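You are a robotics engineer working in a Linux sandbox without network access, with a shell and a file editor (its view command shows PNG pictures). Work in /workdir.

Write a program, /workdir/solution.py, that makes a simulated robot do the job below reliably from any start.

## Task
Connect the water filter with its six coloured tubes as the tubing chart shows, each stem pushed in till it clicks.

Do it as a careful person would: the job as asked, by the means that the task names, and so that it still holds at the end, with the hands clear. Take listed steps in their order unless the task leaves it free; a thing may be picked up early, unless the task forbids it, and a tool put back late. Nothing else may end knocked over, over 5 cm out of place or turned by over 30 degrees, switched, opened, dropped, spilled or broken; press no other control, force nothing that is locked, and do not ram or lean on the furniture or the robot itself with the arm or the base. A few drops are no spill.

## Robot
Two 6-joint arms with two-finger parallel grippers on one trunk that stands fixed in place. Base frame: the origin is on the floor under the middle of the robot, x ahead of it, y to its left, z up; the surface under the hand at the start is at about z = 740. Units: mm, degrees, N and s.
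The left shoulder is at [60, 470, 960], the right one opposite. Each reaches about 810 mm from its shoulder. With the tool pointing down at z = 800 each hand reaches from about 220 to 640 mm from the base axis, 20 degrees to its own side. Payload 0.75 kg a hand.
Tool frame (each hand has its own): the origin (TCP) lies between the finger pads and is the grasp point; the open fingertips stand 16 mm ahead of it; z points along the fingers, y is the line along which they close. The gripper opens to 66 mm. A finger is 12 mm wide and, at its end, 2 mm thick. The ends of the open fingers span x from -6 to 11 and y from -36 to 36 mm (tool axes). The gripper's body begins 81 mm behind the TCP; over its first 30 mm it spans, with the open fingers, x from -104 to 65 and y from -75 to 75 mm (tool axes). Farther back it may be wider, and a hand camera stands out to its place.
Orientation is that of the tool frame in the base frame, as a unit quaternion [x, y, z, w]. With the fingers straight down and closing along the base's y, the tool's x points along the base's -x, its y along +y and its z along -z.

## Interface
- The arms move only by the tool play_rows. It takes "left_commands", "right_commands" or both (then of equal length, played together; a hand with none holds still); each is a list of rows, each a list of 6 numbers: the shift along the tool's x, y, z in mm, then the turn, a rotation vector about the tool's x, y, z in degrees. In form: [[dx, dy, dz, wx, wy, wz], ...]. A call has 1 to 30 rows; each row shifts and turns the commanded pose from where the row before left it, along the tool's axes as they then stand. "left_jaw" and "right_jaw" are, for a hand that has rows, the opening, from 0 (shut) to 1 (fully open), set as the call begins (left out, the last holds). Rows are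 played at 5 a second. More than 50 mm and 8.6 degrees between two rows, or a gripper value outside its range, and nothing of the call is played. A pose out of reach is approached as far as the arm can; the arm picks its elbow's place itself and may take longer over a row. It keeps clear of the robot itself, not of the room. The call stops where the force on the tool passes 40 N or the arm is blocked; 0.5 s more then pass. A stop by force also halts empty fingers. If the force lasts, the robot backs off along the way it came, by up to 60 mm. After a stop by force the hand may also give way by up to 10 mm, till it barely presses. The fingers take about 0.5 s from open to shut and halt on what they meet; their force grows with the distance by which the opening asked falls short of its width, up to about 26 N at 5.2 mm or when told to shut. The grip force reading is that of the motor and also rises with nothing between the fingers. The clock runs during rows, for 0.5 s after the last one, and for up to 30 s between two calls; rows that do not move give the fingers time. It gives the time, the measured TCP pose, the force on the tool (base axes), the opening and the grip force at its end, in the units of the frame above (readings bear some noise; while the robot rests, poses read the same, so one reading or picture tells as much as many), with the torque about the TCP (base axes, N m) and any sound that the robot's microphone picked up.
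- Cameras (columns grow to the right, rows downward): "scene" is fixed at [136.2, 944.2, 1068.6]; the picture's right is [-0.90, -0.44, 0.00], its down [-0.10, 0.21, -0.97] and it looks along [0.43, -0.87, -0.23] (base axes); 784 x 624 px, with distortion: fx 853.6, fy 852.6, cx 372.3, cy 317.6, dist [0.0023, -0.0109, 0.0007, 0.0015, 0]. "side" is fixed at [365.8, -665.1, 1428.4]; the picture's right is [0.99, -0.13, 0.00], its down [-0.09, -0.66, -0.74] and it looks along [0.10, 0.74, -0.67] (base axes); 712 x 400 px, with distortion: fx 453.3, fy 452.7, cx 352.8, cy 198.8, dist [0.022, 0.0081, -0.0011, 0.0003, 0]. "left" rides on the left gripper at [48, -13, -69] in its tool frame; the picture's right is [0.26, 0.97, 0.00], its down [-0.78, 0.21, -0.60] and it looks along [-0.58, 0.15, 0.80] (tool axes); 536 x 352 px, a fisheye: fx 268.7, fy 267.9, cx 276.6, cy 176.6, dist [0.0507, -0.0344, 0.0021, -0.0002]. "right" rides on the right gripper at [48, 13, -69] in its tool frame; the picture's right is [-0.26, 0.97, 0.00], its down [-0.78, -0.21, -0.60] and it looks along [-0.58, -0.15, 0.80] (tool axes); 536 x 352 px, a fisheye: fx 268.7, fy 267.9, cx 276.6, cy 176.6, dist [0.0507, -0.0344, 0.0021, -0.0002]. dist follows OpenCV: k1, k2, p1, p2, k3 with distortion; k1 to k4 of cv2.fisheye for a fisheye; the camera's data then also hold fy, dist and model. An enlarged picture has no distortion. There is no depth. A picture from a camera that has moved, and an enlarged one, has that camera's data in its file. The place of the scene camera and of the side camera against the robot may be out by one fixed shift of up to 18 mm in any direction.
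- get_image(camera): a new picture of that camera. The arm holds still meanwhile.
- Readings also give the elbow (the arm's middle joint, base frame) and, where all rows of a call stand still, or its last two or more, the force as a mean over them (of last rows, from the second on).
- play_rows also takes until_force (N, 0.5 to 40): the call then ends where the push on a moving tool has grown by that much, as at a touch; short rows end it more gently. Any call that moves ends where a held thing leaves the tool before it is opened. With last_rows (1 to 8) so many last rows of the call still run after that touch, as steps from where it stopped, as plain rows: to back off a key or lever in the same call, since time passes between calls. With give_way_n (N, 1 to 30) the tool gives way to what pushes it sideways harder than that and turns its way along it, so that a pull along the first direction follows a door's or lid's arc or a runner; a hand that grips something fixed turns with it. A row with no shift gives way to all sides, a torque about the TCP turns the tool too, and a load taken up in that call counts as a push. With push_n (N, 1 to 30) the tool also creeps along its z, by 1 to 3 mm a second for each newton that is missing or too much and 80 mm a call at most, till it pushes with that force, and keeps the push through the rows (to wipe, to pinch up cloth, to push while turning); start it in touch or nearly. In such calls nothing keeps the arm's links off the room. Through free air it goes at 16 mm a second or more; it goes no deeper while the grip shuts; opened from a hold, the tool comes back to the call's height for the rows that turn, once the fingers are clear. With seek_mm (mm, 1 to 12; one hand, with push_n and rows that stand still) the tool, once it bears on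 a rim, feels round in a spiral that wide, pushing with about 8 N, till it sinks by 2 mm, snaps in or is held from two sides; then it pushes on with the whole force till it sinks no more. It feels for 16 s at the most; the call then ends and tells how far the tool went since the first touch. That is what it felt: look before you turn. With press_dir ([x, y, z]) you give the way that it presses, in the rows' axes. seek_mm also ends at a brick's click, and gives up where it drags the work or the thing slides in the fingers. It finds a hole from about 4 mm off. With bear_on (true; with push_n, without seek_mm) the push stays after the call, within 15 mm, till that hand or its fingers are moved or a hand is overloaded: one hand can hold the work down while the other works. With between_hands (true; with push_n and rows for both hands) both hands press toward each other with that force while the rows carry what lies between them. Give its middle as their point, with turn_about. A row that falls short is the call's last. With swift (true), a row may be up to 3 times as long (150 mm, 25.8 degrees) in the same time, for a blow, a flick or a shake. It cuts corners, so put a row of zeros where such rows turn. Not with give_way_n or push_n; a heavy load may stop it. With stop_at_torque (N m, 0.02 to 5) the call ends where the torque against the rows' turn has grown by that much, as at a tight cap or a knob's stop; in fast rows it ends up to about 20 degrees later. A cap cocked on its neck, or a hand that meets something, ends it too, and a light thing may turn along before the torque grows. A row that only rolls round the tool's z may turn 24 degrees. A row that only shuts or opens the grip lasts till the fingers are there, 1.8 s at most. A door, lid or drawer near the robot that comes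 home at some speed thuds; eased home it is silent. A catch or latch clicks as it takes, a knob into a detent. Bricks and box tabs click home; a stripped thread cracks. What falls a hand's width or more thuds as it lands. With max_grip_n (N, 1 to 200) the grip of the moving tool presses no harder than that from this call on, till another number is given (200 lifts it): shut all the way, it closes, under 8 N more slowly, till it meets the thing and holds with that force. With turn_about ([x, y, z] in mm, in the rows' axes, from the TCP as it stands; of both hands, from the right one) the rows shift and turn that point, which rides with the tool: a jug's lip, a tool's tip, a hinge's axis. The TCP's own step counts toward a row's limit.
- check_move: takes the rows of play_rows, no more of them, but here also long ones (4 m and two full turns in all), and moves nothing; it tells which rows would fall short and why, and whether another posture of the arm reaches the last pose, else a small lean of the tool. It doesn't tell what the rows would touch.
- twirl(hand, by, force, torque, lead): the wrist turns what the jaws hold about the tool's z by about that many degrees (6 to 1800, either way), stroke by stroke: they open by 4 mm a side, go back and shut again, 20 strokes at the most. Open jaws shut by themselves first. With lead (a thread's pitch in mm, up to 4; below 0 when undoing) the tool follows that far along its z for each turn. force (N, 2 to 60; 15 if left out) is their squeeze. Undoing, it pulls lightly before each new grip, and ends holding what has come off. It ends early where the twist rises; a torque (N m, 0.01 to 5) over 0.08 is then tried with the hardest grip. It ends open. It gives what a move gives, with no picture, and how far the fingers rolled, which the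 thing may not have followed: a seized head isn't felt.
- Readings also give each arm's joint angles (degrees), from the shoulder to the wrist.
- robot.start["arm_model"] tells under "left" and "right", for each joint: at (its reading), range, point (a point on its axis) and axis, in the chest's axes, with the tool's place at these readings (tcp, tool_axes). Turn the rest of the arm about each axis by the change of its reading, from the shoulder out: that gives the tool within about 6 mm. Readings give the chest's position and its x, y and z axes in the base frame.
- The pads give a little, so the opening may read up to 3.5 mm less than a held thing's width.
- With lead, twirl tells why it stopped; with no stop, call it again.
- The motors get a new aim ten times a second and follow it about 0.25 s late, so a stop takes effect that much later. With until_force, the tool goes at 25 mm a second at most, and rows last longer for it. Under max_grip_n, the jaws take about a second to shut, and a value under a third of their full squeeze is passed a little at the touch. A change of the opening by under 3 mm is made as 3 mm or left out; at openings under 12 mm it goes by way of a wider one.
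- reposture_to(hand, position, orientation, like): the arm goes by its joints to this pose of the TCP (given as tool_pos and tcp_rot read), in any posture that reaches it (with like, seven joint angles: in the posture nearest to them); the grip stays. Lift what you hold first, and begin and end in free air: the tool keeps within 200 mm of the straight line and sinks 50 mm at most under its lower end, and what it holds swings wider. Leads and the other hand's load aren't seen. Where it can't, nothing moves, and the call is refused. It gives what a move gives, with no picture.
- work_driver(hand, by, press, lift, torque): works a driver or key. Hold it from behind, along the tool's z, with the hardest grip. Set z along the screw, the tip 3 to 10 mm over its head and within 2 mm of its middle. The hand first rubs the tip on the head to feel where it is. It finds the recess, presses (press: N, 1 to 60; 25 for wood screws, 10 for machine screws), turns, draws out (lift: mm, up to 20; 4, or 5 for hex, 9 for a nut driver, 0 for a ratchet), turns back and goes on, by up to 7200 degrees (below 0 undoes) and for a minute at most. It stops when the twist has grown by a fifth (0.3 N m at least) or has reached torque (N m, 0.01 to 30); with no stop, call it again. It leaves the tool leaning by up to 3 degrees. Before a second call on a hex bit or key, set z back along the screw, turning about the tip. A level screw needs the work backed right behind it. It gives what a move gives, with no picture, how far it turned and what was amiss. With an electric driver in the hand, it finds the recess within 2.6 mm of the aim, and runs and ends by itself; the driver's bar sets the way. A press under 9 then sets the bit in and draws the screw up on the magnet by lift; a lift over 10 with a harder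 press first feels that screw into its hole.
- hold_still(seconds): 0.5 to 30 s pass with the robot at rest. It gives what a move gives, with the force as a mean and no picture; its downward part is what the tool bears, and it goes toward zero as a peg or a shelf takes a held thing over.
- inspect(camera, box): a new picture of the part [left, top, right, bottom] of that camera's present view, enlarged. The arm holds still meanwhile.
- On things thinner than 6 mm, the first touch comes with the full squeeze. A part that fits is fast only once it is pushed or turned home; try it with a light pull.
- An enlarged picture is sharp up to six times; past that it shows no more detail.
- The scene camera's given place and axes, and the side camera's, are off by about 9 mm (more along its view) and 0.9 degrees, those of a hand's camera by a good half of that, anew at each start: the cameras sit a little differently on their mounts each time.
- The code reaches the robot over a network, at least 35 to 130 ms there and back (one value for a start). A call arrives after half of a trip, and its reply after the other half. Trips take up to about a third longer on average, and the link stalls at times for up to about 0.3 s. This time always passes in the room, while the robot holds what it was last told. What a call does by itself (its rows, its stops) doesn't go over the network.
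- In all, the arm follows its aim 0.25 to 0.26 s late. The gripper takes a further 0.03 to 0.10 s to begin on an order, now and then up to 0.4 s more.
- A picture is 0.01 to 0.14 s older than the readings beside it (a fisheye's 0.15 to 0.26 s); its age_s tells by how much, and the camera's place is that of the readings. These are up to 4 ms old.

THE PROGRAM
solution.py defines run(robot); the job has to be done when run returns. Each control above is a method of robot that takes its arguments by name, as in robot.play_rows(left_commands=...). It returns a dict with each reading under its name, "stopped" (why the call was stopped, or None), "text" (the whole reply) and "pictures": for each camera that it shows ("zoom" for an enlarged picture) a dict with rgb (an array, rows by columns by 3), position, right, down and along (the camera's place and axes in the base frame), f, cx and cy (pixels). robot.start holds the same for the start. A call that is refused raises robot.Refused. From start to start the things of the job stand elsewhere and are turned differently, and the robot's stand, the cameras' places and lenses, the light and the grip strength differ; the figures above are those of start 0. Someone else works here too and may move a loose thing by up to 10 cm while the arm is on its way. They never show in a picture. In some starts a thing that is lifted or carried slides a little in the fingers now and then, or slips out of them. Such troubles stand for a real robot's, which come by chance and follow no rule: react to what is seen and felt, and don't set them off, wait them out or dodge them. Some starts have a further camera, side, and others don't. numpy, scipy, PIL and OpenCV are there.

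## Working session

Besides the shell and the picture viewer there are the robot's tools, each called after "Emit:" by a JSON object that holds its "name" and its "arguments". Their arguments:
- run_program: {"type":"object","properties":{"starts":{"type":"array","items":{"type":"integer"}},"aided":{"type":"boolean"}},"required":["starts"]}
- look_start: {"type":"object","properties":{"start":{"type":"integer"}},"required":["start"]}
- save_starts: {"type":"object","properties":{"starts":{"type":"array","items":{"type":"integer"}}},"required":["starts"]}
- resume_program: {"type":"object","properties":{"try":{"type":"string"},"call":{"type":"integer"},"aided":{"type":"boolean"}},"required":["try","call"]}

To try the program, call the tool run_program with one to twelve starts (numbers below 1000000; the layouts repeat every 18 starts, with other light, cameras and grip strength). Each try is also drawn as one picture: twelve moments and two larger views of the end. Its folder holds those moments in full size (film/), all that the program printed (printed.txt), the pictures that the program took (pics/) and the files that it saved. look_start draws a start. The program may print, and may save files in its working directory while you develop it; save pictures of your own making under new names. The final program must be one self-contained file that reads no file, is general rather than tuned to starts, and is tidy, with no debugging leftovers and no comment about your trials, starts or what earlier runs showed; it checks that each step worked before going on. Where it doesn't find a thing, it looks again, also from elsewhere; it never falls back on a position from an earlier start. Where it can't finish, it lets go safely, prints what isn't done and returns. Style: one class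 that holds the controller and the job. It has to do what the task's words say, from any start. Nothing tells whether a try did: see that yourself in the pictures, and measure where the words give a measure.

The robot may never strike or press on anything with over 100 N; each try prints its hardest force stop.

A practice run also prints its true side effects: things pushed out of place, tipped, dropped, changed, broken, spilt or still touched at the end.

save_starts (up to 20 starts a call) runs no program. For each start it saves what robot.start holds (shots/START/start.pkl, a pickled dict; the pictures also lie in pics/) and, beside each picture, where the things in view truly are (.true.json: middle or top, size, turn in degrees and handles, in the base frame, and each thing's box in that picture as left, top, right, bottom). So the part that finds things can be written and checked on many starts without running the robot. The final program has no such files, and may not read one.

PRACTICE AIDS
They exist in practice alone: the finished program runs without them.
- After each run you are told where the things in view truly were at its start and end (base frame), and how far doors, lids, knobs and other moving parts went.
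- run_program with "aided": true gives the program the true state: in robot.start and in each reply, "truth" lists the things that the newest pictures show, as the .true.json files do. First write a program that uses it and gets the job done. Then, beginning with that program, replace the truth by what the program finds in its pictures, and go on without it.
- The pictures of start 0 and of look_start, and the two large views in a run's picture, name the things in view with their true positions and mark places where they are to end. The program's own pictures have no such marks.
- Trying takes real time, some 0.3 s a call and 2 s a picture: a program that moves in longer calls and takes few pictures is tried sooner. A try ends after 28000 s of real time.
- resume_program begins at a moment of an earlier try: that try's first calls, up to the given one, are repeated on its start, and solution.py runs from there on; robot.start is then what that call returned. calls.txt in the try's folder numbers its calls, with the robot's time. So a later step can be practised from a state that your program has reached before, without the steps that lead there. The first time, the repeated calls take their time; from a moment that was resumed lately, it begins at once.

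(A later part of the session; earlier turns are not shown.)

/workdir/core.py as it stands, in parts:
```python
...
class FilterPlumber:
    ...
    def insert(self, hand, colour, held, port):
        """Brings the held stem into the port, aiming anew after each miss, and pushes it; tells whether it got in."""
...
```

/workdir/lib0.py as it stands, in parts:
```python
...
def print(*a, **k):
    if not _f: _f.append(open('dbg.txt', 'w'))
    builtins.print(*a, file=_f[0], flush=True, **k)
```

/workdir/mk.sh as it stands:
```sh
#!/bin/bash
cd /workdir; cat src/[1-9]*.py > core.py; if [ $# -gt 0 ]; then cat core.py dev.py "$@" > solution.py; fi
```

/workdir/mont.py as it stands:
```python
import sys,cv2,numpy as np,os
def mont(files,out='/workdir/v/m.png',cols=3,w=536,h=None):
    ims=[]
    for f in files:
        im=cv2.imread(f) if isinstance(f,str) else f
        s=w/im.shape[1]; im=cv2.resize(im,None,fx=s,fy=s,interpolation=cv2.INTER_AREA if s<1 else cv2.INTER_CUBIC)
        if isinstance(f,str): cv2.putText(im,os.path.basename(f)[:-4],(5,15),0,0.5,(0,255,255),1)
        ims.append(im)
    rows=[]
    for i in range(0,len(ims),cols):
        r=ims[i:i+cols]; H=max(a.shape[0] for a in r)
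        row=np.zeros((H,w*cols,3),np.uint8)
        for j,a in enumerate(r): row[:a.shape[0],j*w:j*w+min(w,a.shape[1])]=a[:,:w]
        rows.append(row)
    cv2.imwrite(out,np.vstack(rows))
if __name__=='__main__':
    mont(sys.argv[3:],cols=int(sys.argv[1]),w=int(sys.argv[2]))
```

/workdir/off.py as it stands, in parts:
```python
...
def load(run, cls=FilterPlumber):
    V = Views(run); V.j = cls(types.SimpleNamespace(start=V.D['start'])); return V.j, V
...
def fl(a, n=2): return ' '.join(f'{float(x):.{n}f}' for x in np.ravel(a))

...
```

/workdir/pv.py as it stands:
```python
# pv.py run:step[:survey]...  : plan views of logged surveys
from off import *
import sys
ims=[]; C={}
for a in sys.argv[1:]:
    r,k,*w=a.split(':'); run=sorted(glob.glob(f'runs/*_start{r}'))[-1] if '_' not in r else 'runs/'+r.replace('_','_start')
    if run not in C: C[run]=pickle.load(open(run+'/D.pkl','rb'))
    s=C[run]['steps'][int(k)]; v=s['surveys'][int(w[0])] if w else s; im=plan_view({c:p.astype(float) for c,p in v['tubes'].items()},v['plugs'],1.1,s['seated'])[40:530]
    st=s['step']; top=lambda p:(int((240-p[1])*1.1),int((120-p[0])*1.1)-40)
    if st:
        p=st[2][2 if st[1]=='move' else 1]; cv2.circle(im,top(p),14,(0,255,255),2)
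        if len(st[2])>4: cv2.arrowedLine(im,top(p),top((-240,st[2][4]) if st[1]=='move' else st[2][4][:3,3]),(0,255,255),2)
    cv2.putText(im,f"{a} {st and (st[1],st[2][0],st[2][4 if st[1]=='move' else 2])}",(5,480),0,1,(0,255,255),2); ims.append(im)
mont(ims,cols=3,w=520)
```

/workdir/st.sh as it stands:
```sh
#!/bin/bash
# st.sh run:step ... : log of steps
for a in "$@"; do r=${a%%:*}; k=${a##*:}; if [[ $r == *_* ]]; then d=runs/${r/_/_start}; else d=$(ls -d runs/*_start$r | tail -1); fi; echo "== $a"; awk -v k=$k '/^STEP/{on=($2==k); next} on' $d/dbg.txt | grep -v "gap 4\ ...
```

Emit:
{"name": "run_program", "arguments": {"starts": [64,65,66,67,70,71,72,73,74,75,76,77], "aided": true}}

```text
start 64: the program ran to its end; ended at 1436 s after 1050 calls; force stops 1, the hardest at 40 N; side effects: none; picture: runs/037_start64/film.png
truly, at the start (base frame, mm): red tube middle [262.0, 223.0, 744.0]; red stem plug middle [361.0, 255.0, 747.0], turned -91.0 degrees; red stem plug middle [359.0, 187.0, 747.0], turned -91.0 degrees; white tube middle [307.0, 391.0, 744.0]; white stem plug middle [404.0, 427.0, 747.0], turned -89.0 degrees; white stem plug middle [406.0, 359.0, 747.0], turned -89.0 degrees; green tube middle [252.0, -12.0, 744.0]; green stem plug middle [338.0, 46.0, 747.0], turned -75.0 degrees; green stem plug middle [355.0, -19.0, 747.0], turned -75.0 degrees; blue tube middle [307.0, 33.0, 745.0]; blue stem plug middle [422.0, 65.0, 747.0], turned -91.0 degrees; blue stem plug middle [419.0, -3.0, 747.0], turned -90.0 degrees; black tube middle [322.0, -202.0, 744.0]; black stem plug middle [403.0, -137.0, 747.0], turned -70.0 degrees; black stem plug middle [426.0, -201.0, 747.0], turned -70.0 degrees; yellow tube middle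 [320.0, -354.0, 752.0]
truly, at the end (base frame, mm): red tube middle [369.0, 328.0, 774.0]; red stem plug middle [466.0, 370.0, 785.0], turned -89.0 degrees; red stem plug middle [467.0, 285.0, 785.0], turned -90.0 degrees; white tube middle [369.0, 199.0, 774.0]; white stem plug middle [467.0, 235.0, 785.0], turned -89.0 degrees; white stem plug middle [466.0, 165.0, 785.0], turned -90.0 degrees; green tube middle [370.0, 80.0, 773.0]; green stem plug middle [467.0, 115.0, 785.0], turned -90.0 degrees; green stem plug middle [467.0, 45.0, 785.0], turned -90.0 degrees; blue tube middle [365.0, -114.0, 770.0]; blue stem plug middle [467.0, -5.0, 785.0], turned -88.0 degrees; blue stem plug middle [466.0, -220.0, 785.0], turned -91.0 degrees; black tube middle [371.0, -91.0, 770.0]; black stem plug middle [467.0, -55.0, 785.0], turned -90.0 degrees; black stem plug middle [467.0, -135.0, 785.0], turned -90.0 degrees; yellow tube middle [369.0, -314.0, 766.0]
seated 11 steps 18

start 65: the program ran to its end; ended at 1210 s after 904 calls; force stops 4, the hardest at 40 N; side effects: none; picture: runs/037_start65/film.png
truly, at the start (base frame, mm): red tube middle [428.0, 165.0, 748.0]; red stem plug middle [510.0, 224.0, 747.0], turned -72.0 degrees; red stem plug middle [531.0, 159.0, 747.0], turned -72.0 degrees; white tube middle [397.0, 319.0, 744.0]; white stem plug middle [489.0, 366.0, 747.0], turned -82.0 degrees; white stem plug middle [498.0, 299.0, 747.0], turned -82.0 degrees; green tube middle [370.0, 49.0, 744.0]; green stem plug middle [474.0, 48.0, 747.0], turned -110.0 degrees; green stem plug middle [452.0, -16.0, 747.0], turned -109.0 degrees; blue tube middle [318.0, 163.0, 744.0]; blue stem plug middle [436.0, 174.0, 747.0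], turned -102.0 degrees; blue stem plug middle [422.0, 108.0, 747.0], turned -102.0 degrees; black tube middle [401.0, -200.0, 744.0]; black stem plug middle [487.0, -141.0, 747.0], turned -75.0 degrees; black stem plug middle [504.0, -207.0, 747.0], turned -75.0 degrees; yellow tube middle [428.0, -365.0, 752.0]
truly, at the end (base frame, mm): red tube middle [470.0, 330.0, 778.0]; red stem plug middle [567.0, 370.0, 785.0], turned -90.0 degrees; red stem plug middle [567.0, 285.0, 785.0], turned -90.0 degrees; white tube middle [469.0, 199.0, 774.0]; white stem plug middle [567.0, 235.0, 785.0], turned -90.0 degrees; white stem plug middle [566.0, 165.0, 785.0], turned -90.0 degrees; green tube middle [470.0, 77.0, 774.0]; green stem plug middle [567.0, 115.0, 785.0], turned -90.0 degrees; green stem plug middle [567.0, 45.0, 785.0], turned -90.0 degrees; blue tube middle [465.0, -114.0, 771.0]; blue stem plug middle [567.0, -5.0, 785.0], turned -89.0 degrees; blue stem plug middle [566.0, -220.0, 785.0], turned -91.0 degrees; black tube middle [470.0, -88.0, 772.0]; black stem plug middle [566.0, -55.0, 785.0], turned -88.0 degrees; black stem plug middle [567.0, -135.0, 785.0], turned -90.0 degrees; yellow tube middle [470.0, -312.0, 766.0]
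seated 11 steps 16

start 66: the program ran to its end; ended at 1406 s after 995 calls; force stops 4, the hardest at 49 N; side effects: none; picture: runs/037_start66/film.png
truly, at the start (base frame, mm): red tube middle [318.0, 402.0, 744.0]; red stem plug middle [421.0, 389.0, 747.0], turned -116.0 degrees; red stem plug middle [391.0, 328.0, 747.0], turned -116.0 degrees; white tube middle [390.0, 433.0, 748.0]; white stem plug middle [461.0, 499.0, 747.0], turned -57.0 degrees; white stem plug middle [498.0, 442.0, 747.0], turned -57.0 degrees; green tube middle [416.0, 75.0, 744.0]; green stem plug middle [512.0, 114.0, 747.0], turned -87.0 degrees; green stem plug middle [515.0, 47.0, 747.0], turned -87.0 degrees; blue tube middle [364.0, 257.0, 744.0]; blue stem plug middle [480.0, 283.0, 747.0], turned -94.0 degrees; blue stem plug middle [475.0, 215.0, 747.0], turned -94.0 degrees; black tube middle [372.0, -79.0, 744.0]; black stem plug middle [464.0, -30.0, 747.0], turned -81.0 degrees; black stem plug middle [474.0, -97.0, 747.0], turned -81.0 degrees; yellow tube middle [432.0, -227.0, 752.0]
truly, at the end (base frame, mm): red tube middle [470.0, 427.0, 773.0]; red stem plug middle [567.0, 470.0, 785.0], turned -90.0 degrees; red stem plug middle [566.0, 385.0, 785.0], turned -90.0 degrees; white tube middle [472.0, 317.0, 776.0]; white stem plug middle [567.0, 335.0, 785.0], turned -90.0 degrees; white stem plug middle [567.0, 265.0, 785.0], turned -90.0 degrees; green tube middle [470.0, 178.0, 773.0]; green stem plug middle [567.0, 215.0, 785.0], turned -90.0 degrees; green stem plug middle [567.0, 145.0, 785.0], turned -90.0 degrees; blue tube middle [465.0, -14.0, 771.0]; blue stem plug middle [567.0, 95.0, 785.0], turned -90.0 degrees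; blue stem plug middle [567.0, -120.0, 785.0], turned -91.0 degrees; black tube middle [470.0, 10.0, 771.0]; black stem plug middle [565.0, 45.0, 785.0], turned -90.0 degrees; black stem plug middle [567.0, -35.0, 785.0], turned -90.0 degrees; yellow tube middle [469.0, -213.0, 765.0]
seated 11 steps 18

start 67: the program ran to its end; ended at 1370 s after 1025 calls; force stops 1, the hardest at 40 N; side effects: none; picture: runs/037_start67/film.png
truly, at the start (base frame, mm): red tube middle [369.0, 337.0, 744.0]; red stem plug middle [460.0, 386.0, 747.0], turned -81.0 degrees; red stem plug middle [471.0, 319.0, 747.0], turned -81.0 degrees; white tube middle [304.0, 508.0, 744.0]; white stem plug middle [406.0, 531.0, 747.0], turned -96.0 degrees; white stem plug middle [398.0, 463.0, 747.0], turned -96.0 degrees; green tube middle [386.0, 115.0, 746.0]; green stem plug middle [486.0, 141.0, 747.0], turned -95.0 degrees; green stem plug middle [482.0, 75.0, 748.0], turned -94.0 degrees; blue tube middle [306.0, 166.0, 744.0]; blue stem plug middle [425.0, 201.0, 747.0], turned -89.0 degrees; blue stem plug middle [413.0, 111.0, 747.0], turned -100.0 degrees; black tube middle [301.0, 79.0, 748.0]; black stem plug middle [397.0, 56.0, 748.0], turned -122.0 degrees; black stem plug middle [382.0, 18.0, 748.0], turned -109.0 degrees; yellow tube middle [391.0, -234.0, 752.0]
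truly, at the end (base frame, mm): red tube middle [420.0, 427.0, 773.0]; red stem plug middle [517.0, 470.0, 785.0], turned -90.0 degrees; red stem plug middle [517.0, 385.0, 785.0], turned -90.0 degrees; white tube middle [420.0, 300.0, 772.0]; white stem plug middle [517.0, 335.0, 785.0], turned -89.0 degrees; white stem plug middle [517.0, 265.0, 785.0], turned -90.0 degrees; green tube middle [419.0, 179.0, 773.0]; green stem plug middle [516.0, 215.0, 785.0], turned -89.0 degrees; green stem plug middle [517.0, 145.0, 785.0], turned -90.0 degrees; blue tube middle [415.0, -14.0, 770.0]; blue stem plug middle [517.0, 95.0, 785.0], turned -89.0 degrees; blue stem plug middle [516.0, -120.0, 785.0], turned -91.0 degrees; black tube middle [420.0, 8.0, 771.0]; black stem plug middle [517.0, 45.0, 785.0], turned -90.0 degrees; black stem plug middle [516.0, -35.0, 785.0], turned -90.0 degrees; yellow tube middle [420.0, -210.0, 765.0]
seated 11 steps 15

start 70: the program ran to its end; ended at 1147 s after 847 calls; force stops 2, the hardest at 40 N; side effects: none; picture: runs/037_start70/film.png
truly, at the start (base frame, mm): red tube middle [388.0, 276.0, 744.0]; red stem plug middle [492.0, 276.0, 747.0], turned -109.0 degrees; red stem plug middle [469.0, 212.0, 747.0], turned -109.0 degrees; white tube middle [344.0, 382.0, 744.0]; white stem plug middle [440.0, 421.0, 747.0], turned -87.0 degrees; white stem plug middle [443.0, 353.0, 747.0], turned -87.0 degrees; green tube middle [354.0, -41.0, 746.0]; green stem plug middle [420.0, 33.0, 747.0], turned -62.0 degrees; green stem plug middle [449.0, -8.0, 753.0], turned -52.0 degrees; blue tube middle [386.0, 82.0, 744.0]; blue stem plug middle [488.0, 142.0, 747.0], turned -76.0 degrees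; blue stem plug middle [504.0, 76.0, 747.0], turned -76.0 degrees; black tube middle [415.0, -49.0, 744.0]; black stem plug middle [518.0, -56.0, 747.0], turned -114.0 degrees; black stem plug middle [492.0, -119.0, 747.0], turned -113.0 degrees; yellow tube middle [418.0, -336.0, 752.0]
truly, at the end (base frame, mm): red tube middle [469.0, 327.0, 773.0]; red stem plug middle [566.0, 370.0, 785.0], turned -89.0 degrees; red stem plug middle [566.0, 285.0, 785.0], turned -90.0 degrees; white tube middle [469.0, 199.0, 772.0]; white stem plug middle [567.0, 235.0, 785.0], turned -90.0 degrees; white stem plug middle [566.0, 165.0, 785.0], turned -90.0 degrees; green tube middle [469.0, 77.0, 774.0]; green stem plug middle [566.0, 115.0, 785.0], turned -90.0 degrees; green stem plug middle [566.0, 45.0, 785.0], turned -90.0 degrees; blue tube middle [465.0, -114.0, 769.0]; blue stem plug middle [567.0, -5.0, 785.0], turned -88.0 degrees; blue stem plug middle [567.0, -220.0, 785.0], turned -91.0 degrees; black tube middle [470.0, -88.0, 771.0]; black stem plug middle [566.0, -55.0, 785.0], turned -89.0 degrees; black stem plug middle [566.0, -135.0, 785.0], turned -90.0 degrees; yellow tube middle [469.0, -315.0, 767.0]
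seated 11 steps 16

start 71: the program ran to its end; ended at 1455 s after 1036 calls; force stops 5, the hardest at 40 N; side effects: none; picture: runs/037_start71/film.png
truly, at the start (base frame, mm): red tube middle [287.0, 203.0, 744.0]; red stem plug middle [379.0, 250.0, 747.0], turned -82.0 degrees; red stem plug middle [389.0, 183.0, 747.0], turned -82.0 degrees; white tube middle [426.0, 415.0, 744.0]; white stem plug middle [527.0, 439.0, 747.0], turned -96.0 degrees; white stem plug middle [520.0, 371.0, 747.0], turned -96.0 degrees; green tube middle [380.0, -52.0, 748.0]; green stem plug middle [455.0, 17.0, 748.0], turned -66.0 degrees; green stem plug middle [481.0, -36.0, 748.0], turned -61.0 degrees; blue tube middle [347.0, 128.0, 744.0]; blue stem plug middle [467.0, 148.0, 747.0], turned -103.0 degrees; blue stem plug middle [451.0, 81.0, 747.0], turned -103.0 degrees; black tube middle [333.0, -123.0, 745.0]; black stem plug middle [433.0, -116.0, 749.0], turned -104.0 degrees; black stem plug middle [426.0, -161.0, 747.0], turned -94.0 degrees; yellow tube middle [435.0, -350.0, 752.0]
truly, at the end (base frame, mm): red tube middle [470.0, 327.0, 774.0]; red stem plug middle [567.0, 370.0, 785.0], turned -90.0 degrees; red stem plug middle [566.0, 285.0, 785.0], turned -90.0 degrees; white tube middle [470.0, 199.0, 772.0]; white stem plug middle [567.0, 235.0, 785.0], turned -90.0 degrees; white stem plug middle [567.0, 165.0, 785.0], turned -90.0 degrees; green tube middle [470.0, 76.0, 776.0]; green stem plug middle [566.0, 115.0, 785.0], turned -88.0 degrees; green stem plug middle [567.0, 45.0, 785.0], turned -90.0 degrees; blue tube middle [466.0, -115.0, 768.0]; blue stem plug middle [567.0, -5.0, 785.0], turned -89.0 degrees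; blue stem plug middle [566.0, -220.0, 785.0], turned -91.0 degrees; black tube middle [470.0, -89.0, 771.0]; black stem plug middle [566.0, -55.0, 785.0], turned -88.0 degrees; black stem plug middle [566.0, -135.0, 785.0], turned -90.0 degrees; yellow tube middle [469.0, -311.0, 766.0]
seated 11 steps 18

start 72: the program ran to its end; ended at 1232 s after 917 calls; force stops 3, the hardest at 40 N; side effects: none; picture: runs/037_start72/film.png
truly, at the start (base frame, mm): red tube middle [316.0, 342.0, 746.0]; red stem plug middle [403.0, 299.0, 748.0], turned -134.0 degrees; red stem plug middle [390.0, 277.0, 748.0], turned -114.0 degrees; white tube middle [353.0, 393.0, 744.0]; white stem plug middle [423.0, 472.0, 747.0], turned -61.0 degrees; white stem plug middle [457.0, 405.0, 747.0], turned -64.0 degrees; green tube middle [376.0, 125.0, 744.0]; green stem plug middle [475.0, 93.0, 747.0], turned -127.0 degrees; green stem plug middle [434.0, 39.0, 747.0], turned -127.0 degrees; blue tube middle [318.0, 249.0, 744.0]; blue stem plug middle [436.0, 248.0, 747.0], turned -107.0 degrees; blue stem plug middle [416.0, 183.0, 747.0], turned -107.0 degrees; black tube middle [372.0, -50.0, 744.0]; black stem plug middle [467.0, -10.0, 747.0], turned -86.0 degrees; black stem plug middle [472.0, -78.0, 747.0], turned -86.0 degrees; yellow tube middle [370.0, -295.0, 752.0]
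truly, at the end (base frame, mm): red tube middle [420.0, 377.0, 774.0]; red stem plug middle [517.0, 420.0, 785.0], turned -90.0 degrees; red stem plug middle [517.0, 335.0, 785.0], turned -90.0 degrees; white tube middle [420.0, 248.0, 772.0]; white stem plug middle [517.0, 285.0, 785.0], turned -90.0 degrees; white stem plug middle [517.0, 215.0, 785.0], turned -90.0 degrees; green tube middle [419.0, 128.0, 775.0]; green stem plug middle [517.0, 165.0, 785.0], turned -89.0 degrees; green stem plug middle [517.0, 95.0, 785.0], turned -90.0 degrees; blue tube middle [415.0, -65.0, 771.0]; blue stem plug middle [517.0, 45.0, 785.0], turned -88.0 degrees; blue stem plug middle [517.0, -170.0, 785.0], turned -91.0 degrees; black tube middle [420.0, -38.0, 771.0]; black stem plug middle [516.0, -5.0, 785.0], turned -90.0 degrees; black stem plug middle [517.0, -85.0, 785.0], turned -90.0 degrees; yellow tube middle [419.0, -264.0, 767.0]
seated 11 steps 16

start 73: the program ran to its end; ended at 1459 s after 1061 calls; force stops 1, the hardest at 40 N; side effects: none; picture: runs/037_start73/film.png
truly, at the start (base frame, mm): red tube middle [429.0, 262.0, 744.0]; red stem plug middle [529.0, 289.0, 747.0], turned -94.0 degrees; red stem plug middle [524.0, 221.0, 747.0], turned -94.0 degrees; white tube middle [420.0, 362.0, 744.0]; white stem plug middle [513.0, 407.0, 747.0], turned -84.0 degrees; white stem plug middle [521.0, 340.0, 747.0], turned -83.0 degrees; green tube middle [396.0, 55.0, 744.0]; green stem plug middle [499.0, 44.0, 747.0], turned -116.0 degrees; green stem plug middle [469.0, -19.0, 747.0], turned -117.0 degrees; blue tube middle [386.0, 85.0, 748.0]; blue stem plug middle [447.0, 184.0, 747.0], turned -50.0 degrees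; blue stem plug middle [487.0, 145.0, 748.0], turned -43.0 degrees; black tube middle [328.0, -101.0, 744.0]; black stem plug middle [432.0, -109.0, 747.0], turned -113.0 degrees; black stem plug middle [405.0, -171.0, 747.0], turned -113.0 degrees; yellow tube middle [416.0, -357.0, 752.0]
truly, at the end (base frame, mm): red tube middle [470.0, 326.0, 774.0]; red stem plug middle [566.0, 370.0, 785.0], turned -90.0 degrees; red stem plug middle [567.0, 285.0, 785.0], turned -90.0 degrees; white tube middle [469.0, 199.0, 774.0]; white stem plug middle [567.0, 235.0, 785.0], turned -90.0 degrees; white stem plug middle [566.0, 165.0, 785.0], turned -90.0 degrees; green tube middle [469.0, 77.0, 775.0]; green stem plug middle [566.0, 115.0, 785.0], turned -90.0 degrees; green stem plug middle [567.0, 45.0, 785.0], turned -90.0 degrees; blue tube middle [465.0, -111.0, 771.0]; blue stem plug middle [567.0, -5.0, 785.0], turned -90.0 degrees; blue stem plug middle [567.0, -220.0, 785.0], turned -91.0 degrees; black tube middle [495.0, -55.0, 773.0]; black stem plug middle [567.0, -55.0, 785.0], turned -89.0 degrees; black stem plug middle [566.0, -135.0, 785.0], turned -91.0 degrees; yellow tube middle [469.0, -314.0, 766.0]
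seated 11 steps 19

start 74: the program ran to its end; ended at 1353 s after 964 calls; force stops 3, the hardest at 40 N; side effects: none; picture: runs/037_start74/film.png
truly, at the start (base frame, mm): red tube middle [347.0, 108.0, 744.0]; red stem plug middle [406.0, 190.0, 747.0], turned -54.0 degrees; red stem plug middle [433.0, 156.0, 747.0], turned -43.0 degrees; white tube middle [267.0, 308.0, 744.0]; white stem plug middle [371.0, 302.0, 747.0], turned -113.0 degrees; white stem plug middle [344.0, 239.0, 747.0], turned -113.0 degrees; green tube middle [323.0, -217.0, 746.0]; green stem plug middle [412.0, -164.0, 748.0], turned -78.0 degrees; green stem plug middle [427.0, -229.0, 748.0], turned -78.0 degrees; blue tube middle [328.0, -51.0, 746.0]; blue stem plug middle [410.0, 15.0, 752.0], turned 143.0 degrees; blue stem plug middle [429.0, -2.0, 750.0], turned 105.0 degrees; black tube middle [387.0, -162.0, 744.0]; black stem plug middle [484.0, -124.0, 747.0], turned -88.0 degrees; black stem plug middle [486.0, -192.0, 747.0], turned -88.0 degrees; yellow tube middle [372.0, -436.0, 752.0]
truly, at the end (base frame, mm): red tube middle [420.0, 226.0, 773.0]; red stem plug middle [517.0, 270.0, 785.0], turned -90.0 degrees; red stem plug middle [517.0, 185.0, 785.0], turned -90.0 degrees; white tube middle [420.0, 97.0, 772.0]; white stem plug middle [517.0, 135.0, 785.0], turned -90.0 degrees; white stem plug middle [517.0, 65.0, 785.0], turned -90.0 degrees; green tube middle [419.0, -21.0, 773.0]; green stem plug middle [516.0, 16.0, 785.0], turned -92.0 degrees; green stem plug middle [517.0, -55.0, 785.0], turned -90.0 degrees; blue tube middle [416.0, -214.0, 773.0]; blue stem plug middle [516.0, -320.0, 785.0], turned 89.0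 degrees; blue stem plug middle [517.0, -105.0, 785.0], turned 90.0 degrees; black tube middle [420.0, -189.0, 771.0]; black stem plug middle [517.0, -155.0, 785.0], turned -90.0 degrees; black stem plug middle [517.0, -235.0, 785.0], turned -90.0 degrees; yellow tube middle [420.0, -413.0, 766.0]
seated 11 steps 17

start 75: the program ran to its end; ended at 1377 s after 1056 calls; force stops 2, the hardest at 40 N; side effects: none; picture: runs/037_start75/film.png
truly, at the start (base frame, mm): red tube middle [405.0, 309.0, 754.0]; red stem plug middle [503.0, 295.0, 747.0], turned -115.0 degrees; red stem plug middle [475.0, 233.0, 747.0], turned -115.0 degrees; white tube middle [339.0, 310.0, 744.0]; white stem plug middle [413.0, 384.0, 747.0], turned -64.0 degrees; white stem plug middle [442.0, 323.0, 747.0], turned -64.0 degrees; green tube middle [393.0, 19.0, 744.0]; green stem plug middle [496.0, 23.0, 747.0], turned -107.0 degrees; green stem plug middle [478.0, -38.0, 747.0], turned -105.0 degrees; blue tube middle [343.0, 117.0, 746.0]; blue stem plug middle [425.0, 186.0, 750.0], turned 141.0 degrees; blue stem plug middle [447.0, 150.0, 747.0], turned 100.0 degrees; black tube middle [355.0, -135.0, 744.0]; black stem plug middle [458.0, -120.0, 747.0], turned -102.0 degrees; black stem plug middle [445.0, -187.0, 747.0], turned -101.0 degrees; yellow tube middle [435.0, -350.0, 752.0]
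truly, at the end (base frame, mm): red tube middle [471.0, 333.0, 783.0]; red stem plug middle [567.0, 370.0, 785.0], turned -89.0 degrees; red stem plug middle [567.0, 285.0, 785.0], turned -90.0 degrees; white tube middle [470.0, 199.0, 773.0]; white stem plug middle [567.0, 235.0, 785.0], turned -90.0 degrees; white stem plug middle [567.0, 165.0, 785.0], turned -90.0 degrees; green tube middle [470.0, 77.0, 774.0]; green stem plug middle [567.0, 115.0, 785.0], turned -90.0 degrees; green stem plug middle [567.0, 45.0, 785.0], turned -90.0 degrees; blue tube middle [466.0, -115.0, 774.0]; blue stem plug middle [567.0, -220.0, 785.0], turned 90.0 degrees; blue stem plug middle [567.0, -5.0, 785.0], turned 91.0 degrees; black tube middle [470.0, -89.0, 773.0]; black stem plug middle [567.0, -55.0, 785.0], turned -89.0 degrees; black stem plug middle [567.0, -135.0, 785.0], turned -90.0 degrees; yellow tube middle [470.0, -311.0, 765.0]
seated 11 steps 17

start 76: the program ran to its end; ended at 1531 s after 1095 calls; force stops 0; side effects: none; picture: runs/037_start76/film.png
truly, at the start (base frame, mm): red tube middle [369.0, 299.0, 744.0]; red stem plug middle [474.0, 284.0, 747.0], turned -122.0 degrees; red stem plug middle [438.0, 226.0, 747.0], turned -122.0 degrees; white tube middle [304.0, 388.0, 744.0]; white stem plug middle [405.0, 413.0, 747.0], turned -96.0 degrees; white stem plug middle [398.0, 345.0, 747.0], turned -96.0 degrees; green tube middle [374.0, 55.0, 744.0]; green stem plug middle [478.0, 40.0, 747.0], turned -119.0 degrees; green stem plug middle [445.0, -19.0, 747.0], turned -119.0 degrees; blue tube middle [277.0, 139.0, 744.0]; blue stem plug middle [390.0, 176.0, 747.0], turned -89.0 degrees; blue stem plug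 middle [391.0, 108.0, 747.0], turned -89.0 degrees; black tube middle [334.0, -210.0, 744.0]; black stem plug middle [404.0, -134.0, 747.0], turned -62.0 degrees; black stem plug middle [436.0, -194.0, 747.0], turned -62.0 degrees; yellow tube middle [381.0, -329.0, 752.0]
truly, at the end (base frame, mm): red tube middle [420.0, 320.0, 772.0]; red stem plug middle [516.0, 370.0, 785.0], turned -89.0 degrees; red stem plug middle [517.0, 285.0, 785.0], turned -90.0 degrees; white tube middle [420.0, 199.0, 771.0]; white stem plug middle [517.0, 235.0, 785.0], turned -89.0 degrees; white stem plug middle [517.0, 165.0, 785.0], turned -90.0 degrees; green tube middle [420.0, 74.0, 774.0]; green stem plug middle [517.0, 115.0, 785.0], turned -89.0 degrees; green stem plug middle [517.0, 45.0, 785.0], turned -90.0 degrees; blue tube middle [415.0, -111.0, 775.0]; blue stem plug middle [516.0, -5.0, 785.0], turned -88.0 degrees; blue stem plug middle [516.0, -220.0, 785.0], turned -91.0 degrees; black tube middle [421.0, -94.0, 769.0]; black stem plug middle [517.0, -55.0, 785.0], turned -90.0 degrees; black stem plug middle [517.0, -135.0, 785.0], turned -90.0 degrees; yellow tube middle [419.0, -313.0, 766.0]
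seated 11 steps 20

start 77: the program ran to its end; ended at 1711 s after 1237 calls; force stops 7, the hardest at 41 N; side effects: none; picture: runs/037_start77/film.png
truly, at the start (base frame, mm): red tube middle [331.0, 371.0, 744.0]; red stem plug middle [431.0, 345.0, 747.0], turned -124.0 degrees; red stem plug middle [393.0, 288.0, 747.0], turned -124.0 degrees; white tube middle [248.0, 399.0, 745.0]; white stem plug middle [352.0, 435.0, 747.0], turned -89.0 degrees; white stem plug middle [339.0, 345.0, 748.0], turned -100.0 degrees; green tube middle [421.0, 85.0, 744.0]; green stem plug middle [524.0, 98.0, 747.0], turned -102.0 degrees; green stem plug middle [511.0, 31.0, 747.0], turned -102.0 degrees; blue tube middle [379.0, 123.0, 746.0]; blue stem plug middle [462.0, 203.0, 748.0], turned -60.0 degrees; blue stem plug middle [474.0, 179.0, 748.0], turned -45.0 degrees; black tube middle [314.0, 4.0, 744.0]; black stem plug middle [413.0, 20.0, 747.0], turned -100.0 degrees; black stem plug middle [410.0, -28.0, 747.0], turned -91.0 degrees; yellow tube middle [439.0, -278.0, 752.0]
truly, at the end (base frame, mm): red tube middle [470.0, 376.0, 774.0]; red stem plug middle [567.0, 420.0, 785.0], turned -89.0 degrees; red stem plug middle [567.0, 335.0, 785.0], turned -90.0 degrees; white tube middle [470.0, 249.0, 772.0]; white stem plug middle [567.0, 285.0, 785.0], turned -90.0 degrees; white stem plug middle [567.0, 215.0, 785.0], turned -90.0 degrees; green tube middle [470.0, 128.0, 774.0]; green stem plug middle [567.0, 165.0, 785.0], turned -90.0 degrees; green stem plug middle [566.0, 95.0, 785.0], turned -90.0 degrees; blue tube middle [465.0, -61.0, 768.0]; blue stem plug middle [566.0, 45.0, 785.0], turned -88.0 degrees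; blue stem plug middle [567.0, -170.0, 785.0], turned -90.0 degrees; black tube middle [470.0, -43.0, 774.0]; black stem plug middle [566.0, -5.0, 785.0], turned -89.0 degrees; black stem plug middle [567.0, -85.0, 785.0], turned -88.0 degrees; yellow tube middle [470.0, -260.0, 764.0]
seated 11 steps 22
```

```bash
cd /workdir && python3 sum.py runs/037_*; grep -h "STOP" runs/037_*/dbg.txt | grep -v "at 40 N" | cut -c1-130; grep -c THUD runs/037_*/dbg.txt | tr '\n' ' '; ./mk.sh && cp core.py solution.py && cp -r src src_ctx9b && wc -l solution.py && sed -n 1,125p solution.py
```

```text
037_start64 0:mred135S 1:mred135 2:mblu-270 3:mgre-135 4:mgre-135 5:YEL10 6:BLA7x2 7:BLA8 8:blu9(push) 9:BLU9 10:BLU6x2S 11:GRE5 12:GRE4x4 13:WHI3 14:WHI2x3 15:RED1 16:RED0 17:-
037_start65 0:mred135 1:mwhi0 2:mgre-105 3:mblu-300 4:YEL10 5:BLA7x2 6:BLA8 7:BLU9 8:BLU6S 9:GRE5x2 10:GRE4S 11:WHI3 12:WHI2 13:RED1 14:RED0S 15:-
037_start66 0:mblu-270(w-)S 1:mwhi45 2:mred150(w-)S 3:mred150 4:mgre-105 5:mblu-300 6:YEL10S 7:BLA7 8:BLA8 9:BLU9x2 10:BLU6 11:GRE5 12:GRE4 13:WHI3S 14:WHI2 15:RED1 16:RED0x2 17:-
037_start67 0:mred150 1:mbla-480 2:mgre-150 3:YEL10 4:BLA7x2 5:BLA8x6 6:BLU9x3 7:BLU6 8:GRE5 9:GRE4 10:WHI3 11:WHI2S 12:RED1 13:RED0 14:-
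037_start70 0:mred135 1:mgre-150 2:mbla-465 3:YEL10S 4:bla7(held)S 5:BLA7 6:BLA8 7:BLU9 8:BLU6 9:GRE5 10:GRE4 11:WHI3 12:WHI2 13:RED1 14:RED0 15:-
037_start71 0:mred150(w0.0) 1:mblu-285 2:mred150 3:mgre-150 4:YEL10 5:bla7(held) 6:BLA7 7:BLA8 8:blu9x2(push) 9:BLU9 10:BLU6S 11:GRE5 12:GRE4S 13:WHI3S 14:WHI2S 15:RED1 16:RED0S 17:-
037_start72 0:mred135 1:mgre-15 2:mblu-300 3:mgre-150 4:YEL10 5:BLA7x2 6:BLA8 7:BLU9 8:BLU6S 9:GRE5x3 10:GRE4 11:WHI3 12:WHI2 13:RED1S 14:RED0 15:-
037_start73 0:mred135 1:mblu-465 2:mgre-150 3:mblu-315 4:YEL10S 5:BLA7 6:BLA8 7:BLU9 8:blu6(held) 9:blu6x4(enter)U 10:GRE5 11:sblu6 12:BLU6 13:GRE4 14:WHI3 15:WHI2 16:RED1 17:RED0 18:-
037_start74 0:mblu-315 1:mred150 2:mgre-180(w-)U 3:mgre-195 4:mblu-315 5:YEL10 6:BLA7 7:BLA8 8:BLU9 9:BLU6x2S 10:GRE5x3S 11:GRE4 12:WHI3 13:WHI2S 14:RED1 15:RED0 16:-
037_start75 0:mred135 1:mwhi0 2:mgre-120 3:mblu-300 4:YEL10 5:BLA7 6:BLA8 7:BLU9S 8:BLU6x2S 9:GRE5 10:GRE4 11:WHI3x2 12:whi2x8(push) 13:WHI2 14:RED1 15:RED0 16:-
037_start76 0:mred135 1:mgre-120 2:mblu-300 3:mblu-270 4:mblu-285 5:mblu-270 6:mblu-300U 7:YEL10 8:BLA7x2 9:BLA8 10:BLU9 11:BLU6 12:GRE5 13:GRE4 14:WHI3 15:WHI2 16:red1(held)ST 17:RED1 18:RED0 19:-
037_start77 0:mbla-465 1:mblu-465 2:mgre-195 3:mblu-330 4:mgre-195 5:mwhi-210 6:mred135 7:mwhi0 8:YEL10 9:BLA7 10:bla8x4(push)S 11:BLA8 12:sblu9 13:BLU9S 14:BLU6 15:GRE5 16:GRE4S 17:WHI3 18:WHI2 19:RED1S 20:RED0 21:-
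   STOP 87 stopped in row 3 (left hand): the held thing left the tool; the commanded pose is now the measured one
   STOP 84 stopped in row 2 (left hand): the force on the tool passed its limit at 49 N (the readings are from after the stop); th
   STOP 188 stopped in row 2 (left hand): the force on the tool passed its limit at 48 N (the readings are from after the stop); t
   STOP 305 stopped in row 6 (right hand): the held thing left the tool; the commanded pose is now the measured one
   STOP 969 stopped in row 7 (left hand): the held thing left the tool; the commanded pose is now the measured one
   STOP 707 stopped in row 3 (right hand): the force on the tool passed its limit at 41 N (the readings are from after the stop); 
runs/037_start64/dbg.txt:0 runs/037_start65/dbg.txt:0 runs/037_start66/dbg.txt:0 runs/037_start67/dbg.txt:0 runs/037_start70/dbg.txt:0 runs/037_start71/dbg.txt:0 runs/037_start72/dbg.txt:0 runs/037_start73/dbg.txt:0 runs/037_start74/dbg.txt:0 runs/037_start75/dbg.txt:0 runs/037_start76/dbg.txt:1 runs/037_start77/dbg.txt:0 1356 solution.py
"""Connects the water filter's six tubes to their ports, guided by the two hand cameras.

Each hand first calibrates its camera against its own fingers and the row of ports. Then, step by step, the robot
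pictures the table and either sorts a tangled tube into its lane, shifts a plug that can't be grasped, or takes a
plug to its port and pushes it in till it clicks. The next pictures show how that went and decide the next step.
"""
from collections import Counter, namedtuple
from itertools import product

import cv2
import numpy as np
from scipy.optimize import least_squares
from scipy.sparse.csgraph import connected_components
from scipy.spatial import cKDTree
from scipy.spatial.transform import Rotation

HANDS = ('left', 'right')
SIDE = {'left': 1, 'right': -1}
JOINTS = [0, 1, 3, 4, 5, 6]
FULL_OPENING = 66.0
ARM_LENGTH = 606.0
STAND = 1129.0  # the least sum of x and z at which the gripper's body clears the edge of the robot's stand
CARRY_HEIGHT = 85.0
MOST_STEPS = 60

# Degrees by which a joint rests off its command after turning up or down, and their growth per mm of reach.
LAGS = np.array([[-0.17, -0.4, -0.05, -0.1, -0.1, -0.1], [0.17, 0.28, 0.68, 0.2, 0.15, 0.2]])
LAG_GROWTH = np.array([[0, 0.00135, 0, 0, 0, 0], [0, 0.0046, 0, 0, 0, 0]])
SAG = np.array([0, 0.0025, 0.0003, 0, 0, 0])  # degrees per mm of reach
STIFFNESS = np.array([2500, 2900, 3700, 1300, 2300, 300])  # N mm per degree

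# The grip's axes are the tool's with x forward and z up toward the wrist.
FLIP = np.diag([-1.0, 1.0, -1.0, 1.0])

# The board frame: origin on the table under the supply port, x into the ports, y to the left, z up.
PORT_HEIGHT = 45.0
PORT_NAMES = ('supply out', 'sediment in', 'sediment out', 'carbon in', 'carbon out', 'membrane in',
              'membrane pure', 'membrane waste', 'drain in', 'faucet in', 'faucet tank')
PORTS = np.array([[0.0, -along, PORT_HEIGHT] for along in (0, 85, 135, 205, 255, 325, 375, 425, 505, 590, 640)])
TANK = np.array([0.0, -745.0, PORT_HEIGHT])
TABLE = np.array([[-345.0, -850, 0], [-8, 232, 0]])  # the part in front of the board
RING_EDGES = ((8.5, 1.0), (5.5, -1.0), (4.0, 0.5))  # radii in a port's face, and how much brighter it gets outward

# The tubing chart, by the ports' places in the row. The yellow tube comes fixed to the tank.
CHART = {'yellow': (10,), 'blue': (6, 9), 'black': (7, 8), 'green': (4, 5), 'white': (2, 3), 'red': (0, 1)}
# Ports are served from right to left, but the black tube comes before the blue one, whose loop surrounds it,
# and begins with the port that is harder to reach.
ORDER = (10, 7, 8, 9, 6, 5, 4, 3, 2, 1, 0)
# Loose tubes wait side by side in that order, so that none is dragged over another or ends up under a loop.
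LANES = {'red': 135, 'white': 0, 'green': -150, 'blue': -305, 'black': -470}
WAITING_X = -80.0
LEGS = {'red': 150, 'white': 150, 'green': 150, 'blue': 178, 'black': 150}  # from the middle of the bend to a plug
# A survey takes a picture at each station of a row, given by the x it aims at and the hand's lean.
FRONT_ROW, BACK_ROW = (-105, 5), (-215, -12)
STATIONS = np.arange(150, -700, -140)
BOARD_GUESS = np.array([520.0, 370.0, 740.0])  # in the base frame; only where the search for the ports begins

# A plug is given by the middle of its body and its yaw and pitch; lengths run from there toward the stem's tip.
BODY_RADIUS, BODY_END, STEM_RADIUS, STEM_END = 7.5, 12.0, 3.12, 28.0
GRIP_POINT = np.array([0.0, 0.0, 11.0])
FINGER_ROOM = 34.5  # from the stem's tip back to the fingers' middle at the blocks' top, for the stem to go home

# Offsets of the aim, sideways and upward, for successive approaches to a port, and the forces that follow.
AIMS = ((0, 0.4), (0, 0.6), (0, 1.2), (0, -0.3), (0.8, 0.6), (-0.8, 0.6), (0, 2.0), (0, -1.1))
PUSHES = (1, 2, 3, 5, 7, 9, 12, 17, 22, 27)

# How far each part of a hand's calibration may be out: board shift and turn, joints, tool shift and turn.
CALIBRATION_SPREAD = np.r_[150, 200, 5, np.radians([0.3, 0.3, 4]), np.radians([1, 1, 2, 2]),
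                           2, 2, 2, np.radians([0.8, 0.8, 4])]

# Lean and roll are the hand's angles about the thing held; shift is how far ahead of its middle it is gripped.
# With an entry, the fingers come down that much farther ahead and slide back, pushing aside what hangs over it.
Grip = namedtuple('Grip', 'cost hand lean roll shift opening entry', defaults=[0])


def turn(vector):
    return cv2.Rodrigues(np.asarray(vector, float))[0]


def turn_vector(matrix):
    return Rotation.from_matrix(matrix[:3, :3]).as_rotvec()


def frame(rotation=np.eye(3), position=(0, 0, 0)):
    pose = np.eye(4)
    pose[:3, :3], pose[:3, 3] = rotation, position
    return pose


def moved(pose, shift):
    return frame(position=shift) @ pose


def carry(pose, points):
    return np.asarray(points) @ pose[:3, :3].T + pose[:3, 3]


def unit(vectors):
    return vectors / np.maximum(np.linalg.norm(vectors, axis=-1, keepdims=True), 1e-9)


def attitude(yaw=0.0, lean=0.0, roll=0.0):
    """Fingers down, leant forward, rolled about the forward line, then turned about the vertical."""
    return Rotation.from_euler('ZXY', [yaw, roll, -lean], degrees=True).as_matrix() @ FLIP[:3, :3]


def ramp(values, low, high):
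    return np.clip((values - low) / (high - low), 0, 1)


def heading(yaw, pitch):
    return np.stack([np.cos(yaw) * np.cos(pitch), np.sin(yaw) * np.cos(pitch), np.sin(pitch)], -1)


def project(view, points):
    """Pixels of points given in the camera's axes."""
    return points[..., :2] / np.maximum(points[..., 2:], 1.0) * view['f'] + [view['cx'] - 0.5, view['cy'] - 0.5]


def sample(image, pixels, outside=0.0):
    flat = pixels.reshape(-1, pixels.shape[-2], 2).astype(np.float32)
    values = cv2.remap(image, flat, None, cv2.INTER_LINEAR, borderValue=(outside,) * 4)
    return values.reshape(pixels.shape[:-1] + image.shape[2:])
```

```bash
cd /workdir && ./st.sh 66:0 66:2 76:16 73:8 73:9 74:2 76:6| cut -c1-130 | grep -v "gap\|hole 0"; python3 - <<'E'
import sys; sys.path.insert(0,'/workdir')
from off import *
j,V=load('runs/037_start66'); D=V.D
for n in list(range(78,86))+list(range(182,190)):
    name,k,r=D['calls'][n-1]; c=np.array(k.get('left_commands',[[0]*6])).sum(0); print(n,name,fl(c[:3]),k.get('left_jaw'),r['left_tool_pos'],r['left_force'],r.get('left_mean force'),r['left_gripper_width'],r['left_joint angles'][1:6])
E
python3 pv.py 76:2 76:3 76:4 76:5 76:6 76:7 73:8 73:9 73:11
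```

```text
== 66:0
MOVE blue port -270 cost 0 at -286 -209 3 -102 grip 2 left 30 0 0 24 0
   STOP 84 stopped in row 2 (left hand): the force on the tool passed its limit at 49 N (the readings are from after the stop); th
  pinch None
== 66:2
MOVE red port 150 cost 0 at -310 -41 3 -117 grip 0 left 5 0 0 24 0
   STOP 188 stopped in row 2 (left hand): the force on the tool passed its limit at 48 N (the readings are from after the stop); t
  pinch None
== 76:16
CONNECT red port 1 cost 0 at -91 123 7 4 -1 grip 9 left 8 0 -5 26 0
  v243 take red -91.1 121.4 7.2 2.8 -1.2 fit 0.76
  v244 take red -91.0 121.3 7.1 2.8 -1.4 fit 0.71
  grip 13.7 call 965
  v245 held red 3.4 0.0 -12.3 0.3 -4.5 fit 0.58 tip -31.3 0.2 14.5 w 13.7
   STOP 969 stopped in row 7 (left hand): the held thing left the tool; the commanded pose is now the measured one
   THUD 969
RESULT red 1 False call 974
== 73:8
CONNECT blue port 6 cost 0 at -107 -431 12 51 2 grip 8 right 28 30 0 20 0
  v137 take blue -106.0 -428.9 6.0 51.5 -0.0 fit 0.56
  v138 take blue -105.8 -429.0 6.0 51.2 -0.3 fit 0.56
  grip 13.5 call 518
  v139 held blue -1.4 0.2 -15.1 -0.0 -30.4 fit 0.28 tip -22.7 0.2 29.3 w 13.5
  v140 held blue -1.6 -0.0 -15.5 -0.3 -32.4 fit 0.32 tip -22.0 -0.1 30.6 w 13.5
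  v141 held blue -1.5 0.6 -16.4 3.7 -34.1 fit 0.22 tip -21.7 2.1 32.1 w 13.5
  v142 held blue 0.1 0.7 -19.5 2.6 -34.1 fit 0.24 tip -23.3 1.7 35.2 w 13.5
RESULT blue 6 False call 540
== 73:9
CONNECT blue port 6 cost 0 at -108 -402 11 51 -2 grip 8 right 18 20 -2 20 0
  v150 take blue -106.9 -399.8 6.6 52.0 -2.5 fit 0.65
  v151 take blue -106.8 -399.9 6.8 52.0 -2.2 fit 0.61
  grip 14.0 call 566
  v152 held blue 0.7 0.1 -13.7 0.0 -20.2 fit 0.31 tip -27.0 0.1 23.3 w 13.8
  v153 held blue 0.7 0.3 -12.5 0.5 -14.1 fit 0.22 tip -27.8 0.5 19.3 w 13.8
  v154 held blue 0.7 0.4 -12.5 0.6 -13.6 fit 0.23 tip -27.9 0.6 19.1 w 13.8
  v156 held blue 0.0 0.3 -12.3 -1.3 -23.3 fit 0.34 tip -25.8 -0.3 23.4 w 13.8
  v157 held blue 0.3 0.2 -12.6 -0.7 -22.7 fit 0.36 tip -26.1 -0.1 23.4 w 13.8
  v158 held blue 0.6 0.6 -12.6 2.3 -17.1 fit 0.23 tip -27.4 1.6 20.9 w 13.8
  v159 held blue 0.6 0.4 -12.4 1.3 -14.7 fit 0.22 tip -27.7 1.0 19.5 w 13.8
  v160 held blue 0.4 0.5 -11.7 -0.2 -13.5 fit 0.20 tip -27.7 0.3 18.2 w 13.8
  v161 held blue 1.1 -0.4 -15.3 1.9 -10.2 fit 0.25 tip -28.6 0.5 20.2 w 13.8
  v162 held blue 1.0 0.0 -15.9 1.0 -3.0 fit 0.21 tip -29.0 0.5 17.3 w 13.8
  v163 held blue 1.1 0.0 -16.3 1.7 1.2 fit 0.22 tip -29.1 0.8 15.7 w 13.8
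   UNREACHABLE bring right -28 -383 59
RESULT blue 6 False call 642
== 74:2
MOVE green port -180 cost 0 at -254 -516 3 128 grip 7 right 30 -15 0 24 0
   UNREACHABLE <genexpr> right -251 -526 20
  pinch None
== 76:6
MOVE blue port -300 cost 0 at -280 -285 3 -51 grip 12 left 5 -15 0 24 0
  grip 5.5 call 440
  pinch -1.5 -1.3 0.0
   UNREACHABLE <genexpr> left -83 -297 300
78 play_rows 0.00 0.00 0.00 0.36363636363636365 [290.6, 282.0, 793.4] [3.0, -1.2, 3.9] [3.33, -1.28, 3.85] 23.8 [14.5, 0.0, 139.3, 57.6, 35.9]
79 play_rows -1.10 4.30 24.30 None [289.0, 270.2, 772.3] [-6.1, 4.0, 6.6] None 23.8 [19.3, 0.0, 138.9, 65.4, 32.7]
80 play_rows -0.20 -1.10 10.30 None [287.2, 265.6, 763.9] [-6.8, 4.3, 5.1] None 23.8 [21.3, 0.0, 138.3, 67.4, 32.1]
81 play_rows 0.00 -0.70 7.40 None [285.8, 262.7, 758.5] [-7.0, 9.7, 13.9] None 24.6 [22.5, 0.0, 138.2, 69.3, 31.6]
82 play_rows -0.30 -0.90 -4.50 None [285.8, 262.7, 758.6] [2.8, -0.2, 2.7] None 24.2 [22.5, 0.0, 138.2, 69.3, 31.6]
83 play_rows 0.00 0.00 0.00 0.18181818181818182 [282.4, 263.4, 758.4] [-2.4, 4.5, 6.1] [-2.31, 4.21, 6.43] 13.3 [22.4, 0.0, 138.5, 69.0, 31.9]
84 play_rows 0.20 0.60 8.80 None [284.4, 263.1, 758.9] [3.0, 0.2, -2.0] None 24.6 [22.4, 0.0, 138.6, 69.8, 31.6]
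85 play_rows 0.00 0.00 0.00 None [284.4, 262.3, 758.9] [3.3, 0.0, 1.3] [2.13, 0.48, 0.05] 16.0 [22.3, 0.0, 138.6, 70.2, 31.5]
182 play_rows 0.00 0.00 0.00 0.36363636363636365 [258.8, 428.7, 796.1] [0.6, 0.9, 6.4] [0.87, 0.91, 6.29] 23.8 [1.2, 0.0, 150.2, 8.7, 30.8]
183 play_rows 0.20 0.30 24.50 None [259.8, 426.3, 772.0] [3.9, 0.5, 6.6] None 23.8 [7.4, 0.0, 150.9, 12.1, 23.5]
184 play_rows 0.00 -0.10 9.70 None [259.8, 425.8, 762.4] [3.4, 0.9, 7.2] None 23.8 [10.1, 0.0, 151.0, 13.7, 20.8]
185 play_rows -0.20 -0.10 6.90 None [259.6, 424.9, 756.2] [3.5, 3.0, 16.9] None 24.2 [11.5, 0.0, 151.4, 14.5, 18.2]
186 play_rows 1.70 3.90 -4.00 None [259.6, 425.0, 756.2] [4.9, 0.8, 6.9] None 24.2 [11.5, 0.0, 151.5, 14.5, 18.1]
187 play_rows 0.00 0.00 0.00 0.18181818181818182 [255.8, 426.9, 755.9] [-4.3, 7.6, 15.2] [-3.17, 7.32, 14.67] 14.4 [11.4, 0.0, 151.8, 14.1, 18.7]
188 play_rows 0.40 1.60 6.70 None [255.7, 427.0, 755.9] [-0.5, 0.6, 9.4] None 14.4 [11.5, 0.0, 151.8, 14.1, 18.8]
189 play_rows 0.00 0.00 0.00 None [255.4, 427.2, 756.0] [-0.2, 2.2, 9.8] [-0.36, 2.08, 9.8] 13.7 [11.4, 0.0, 151.8, 14.1, 18.8]
```

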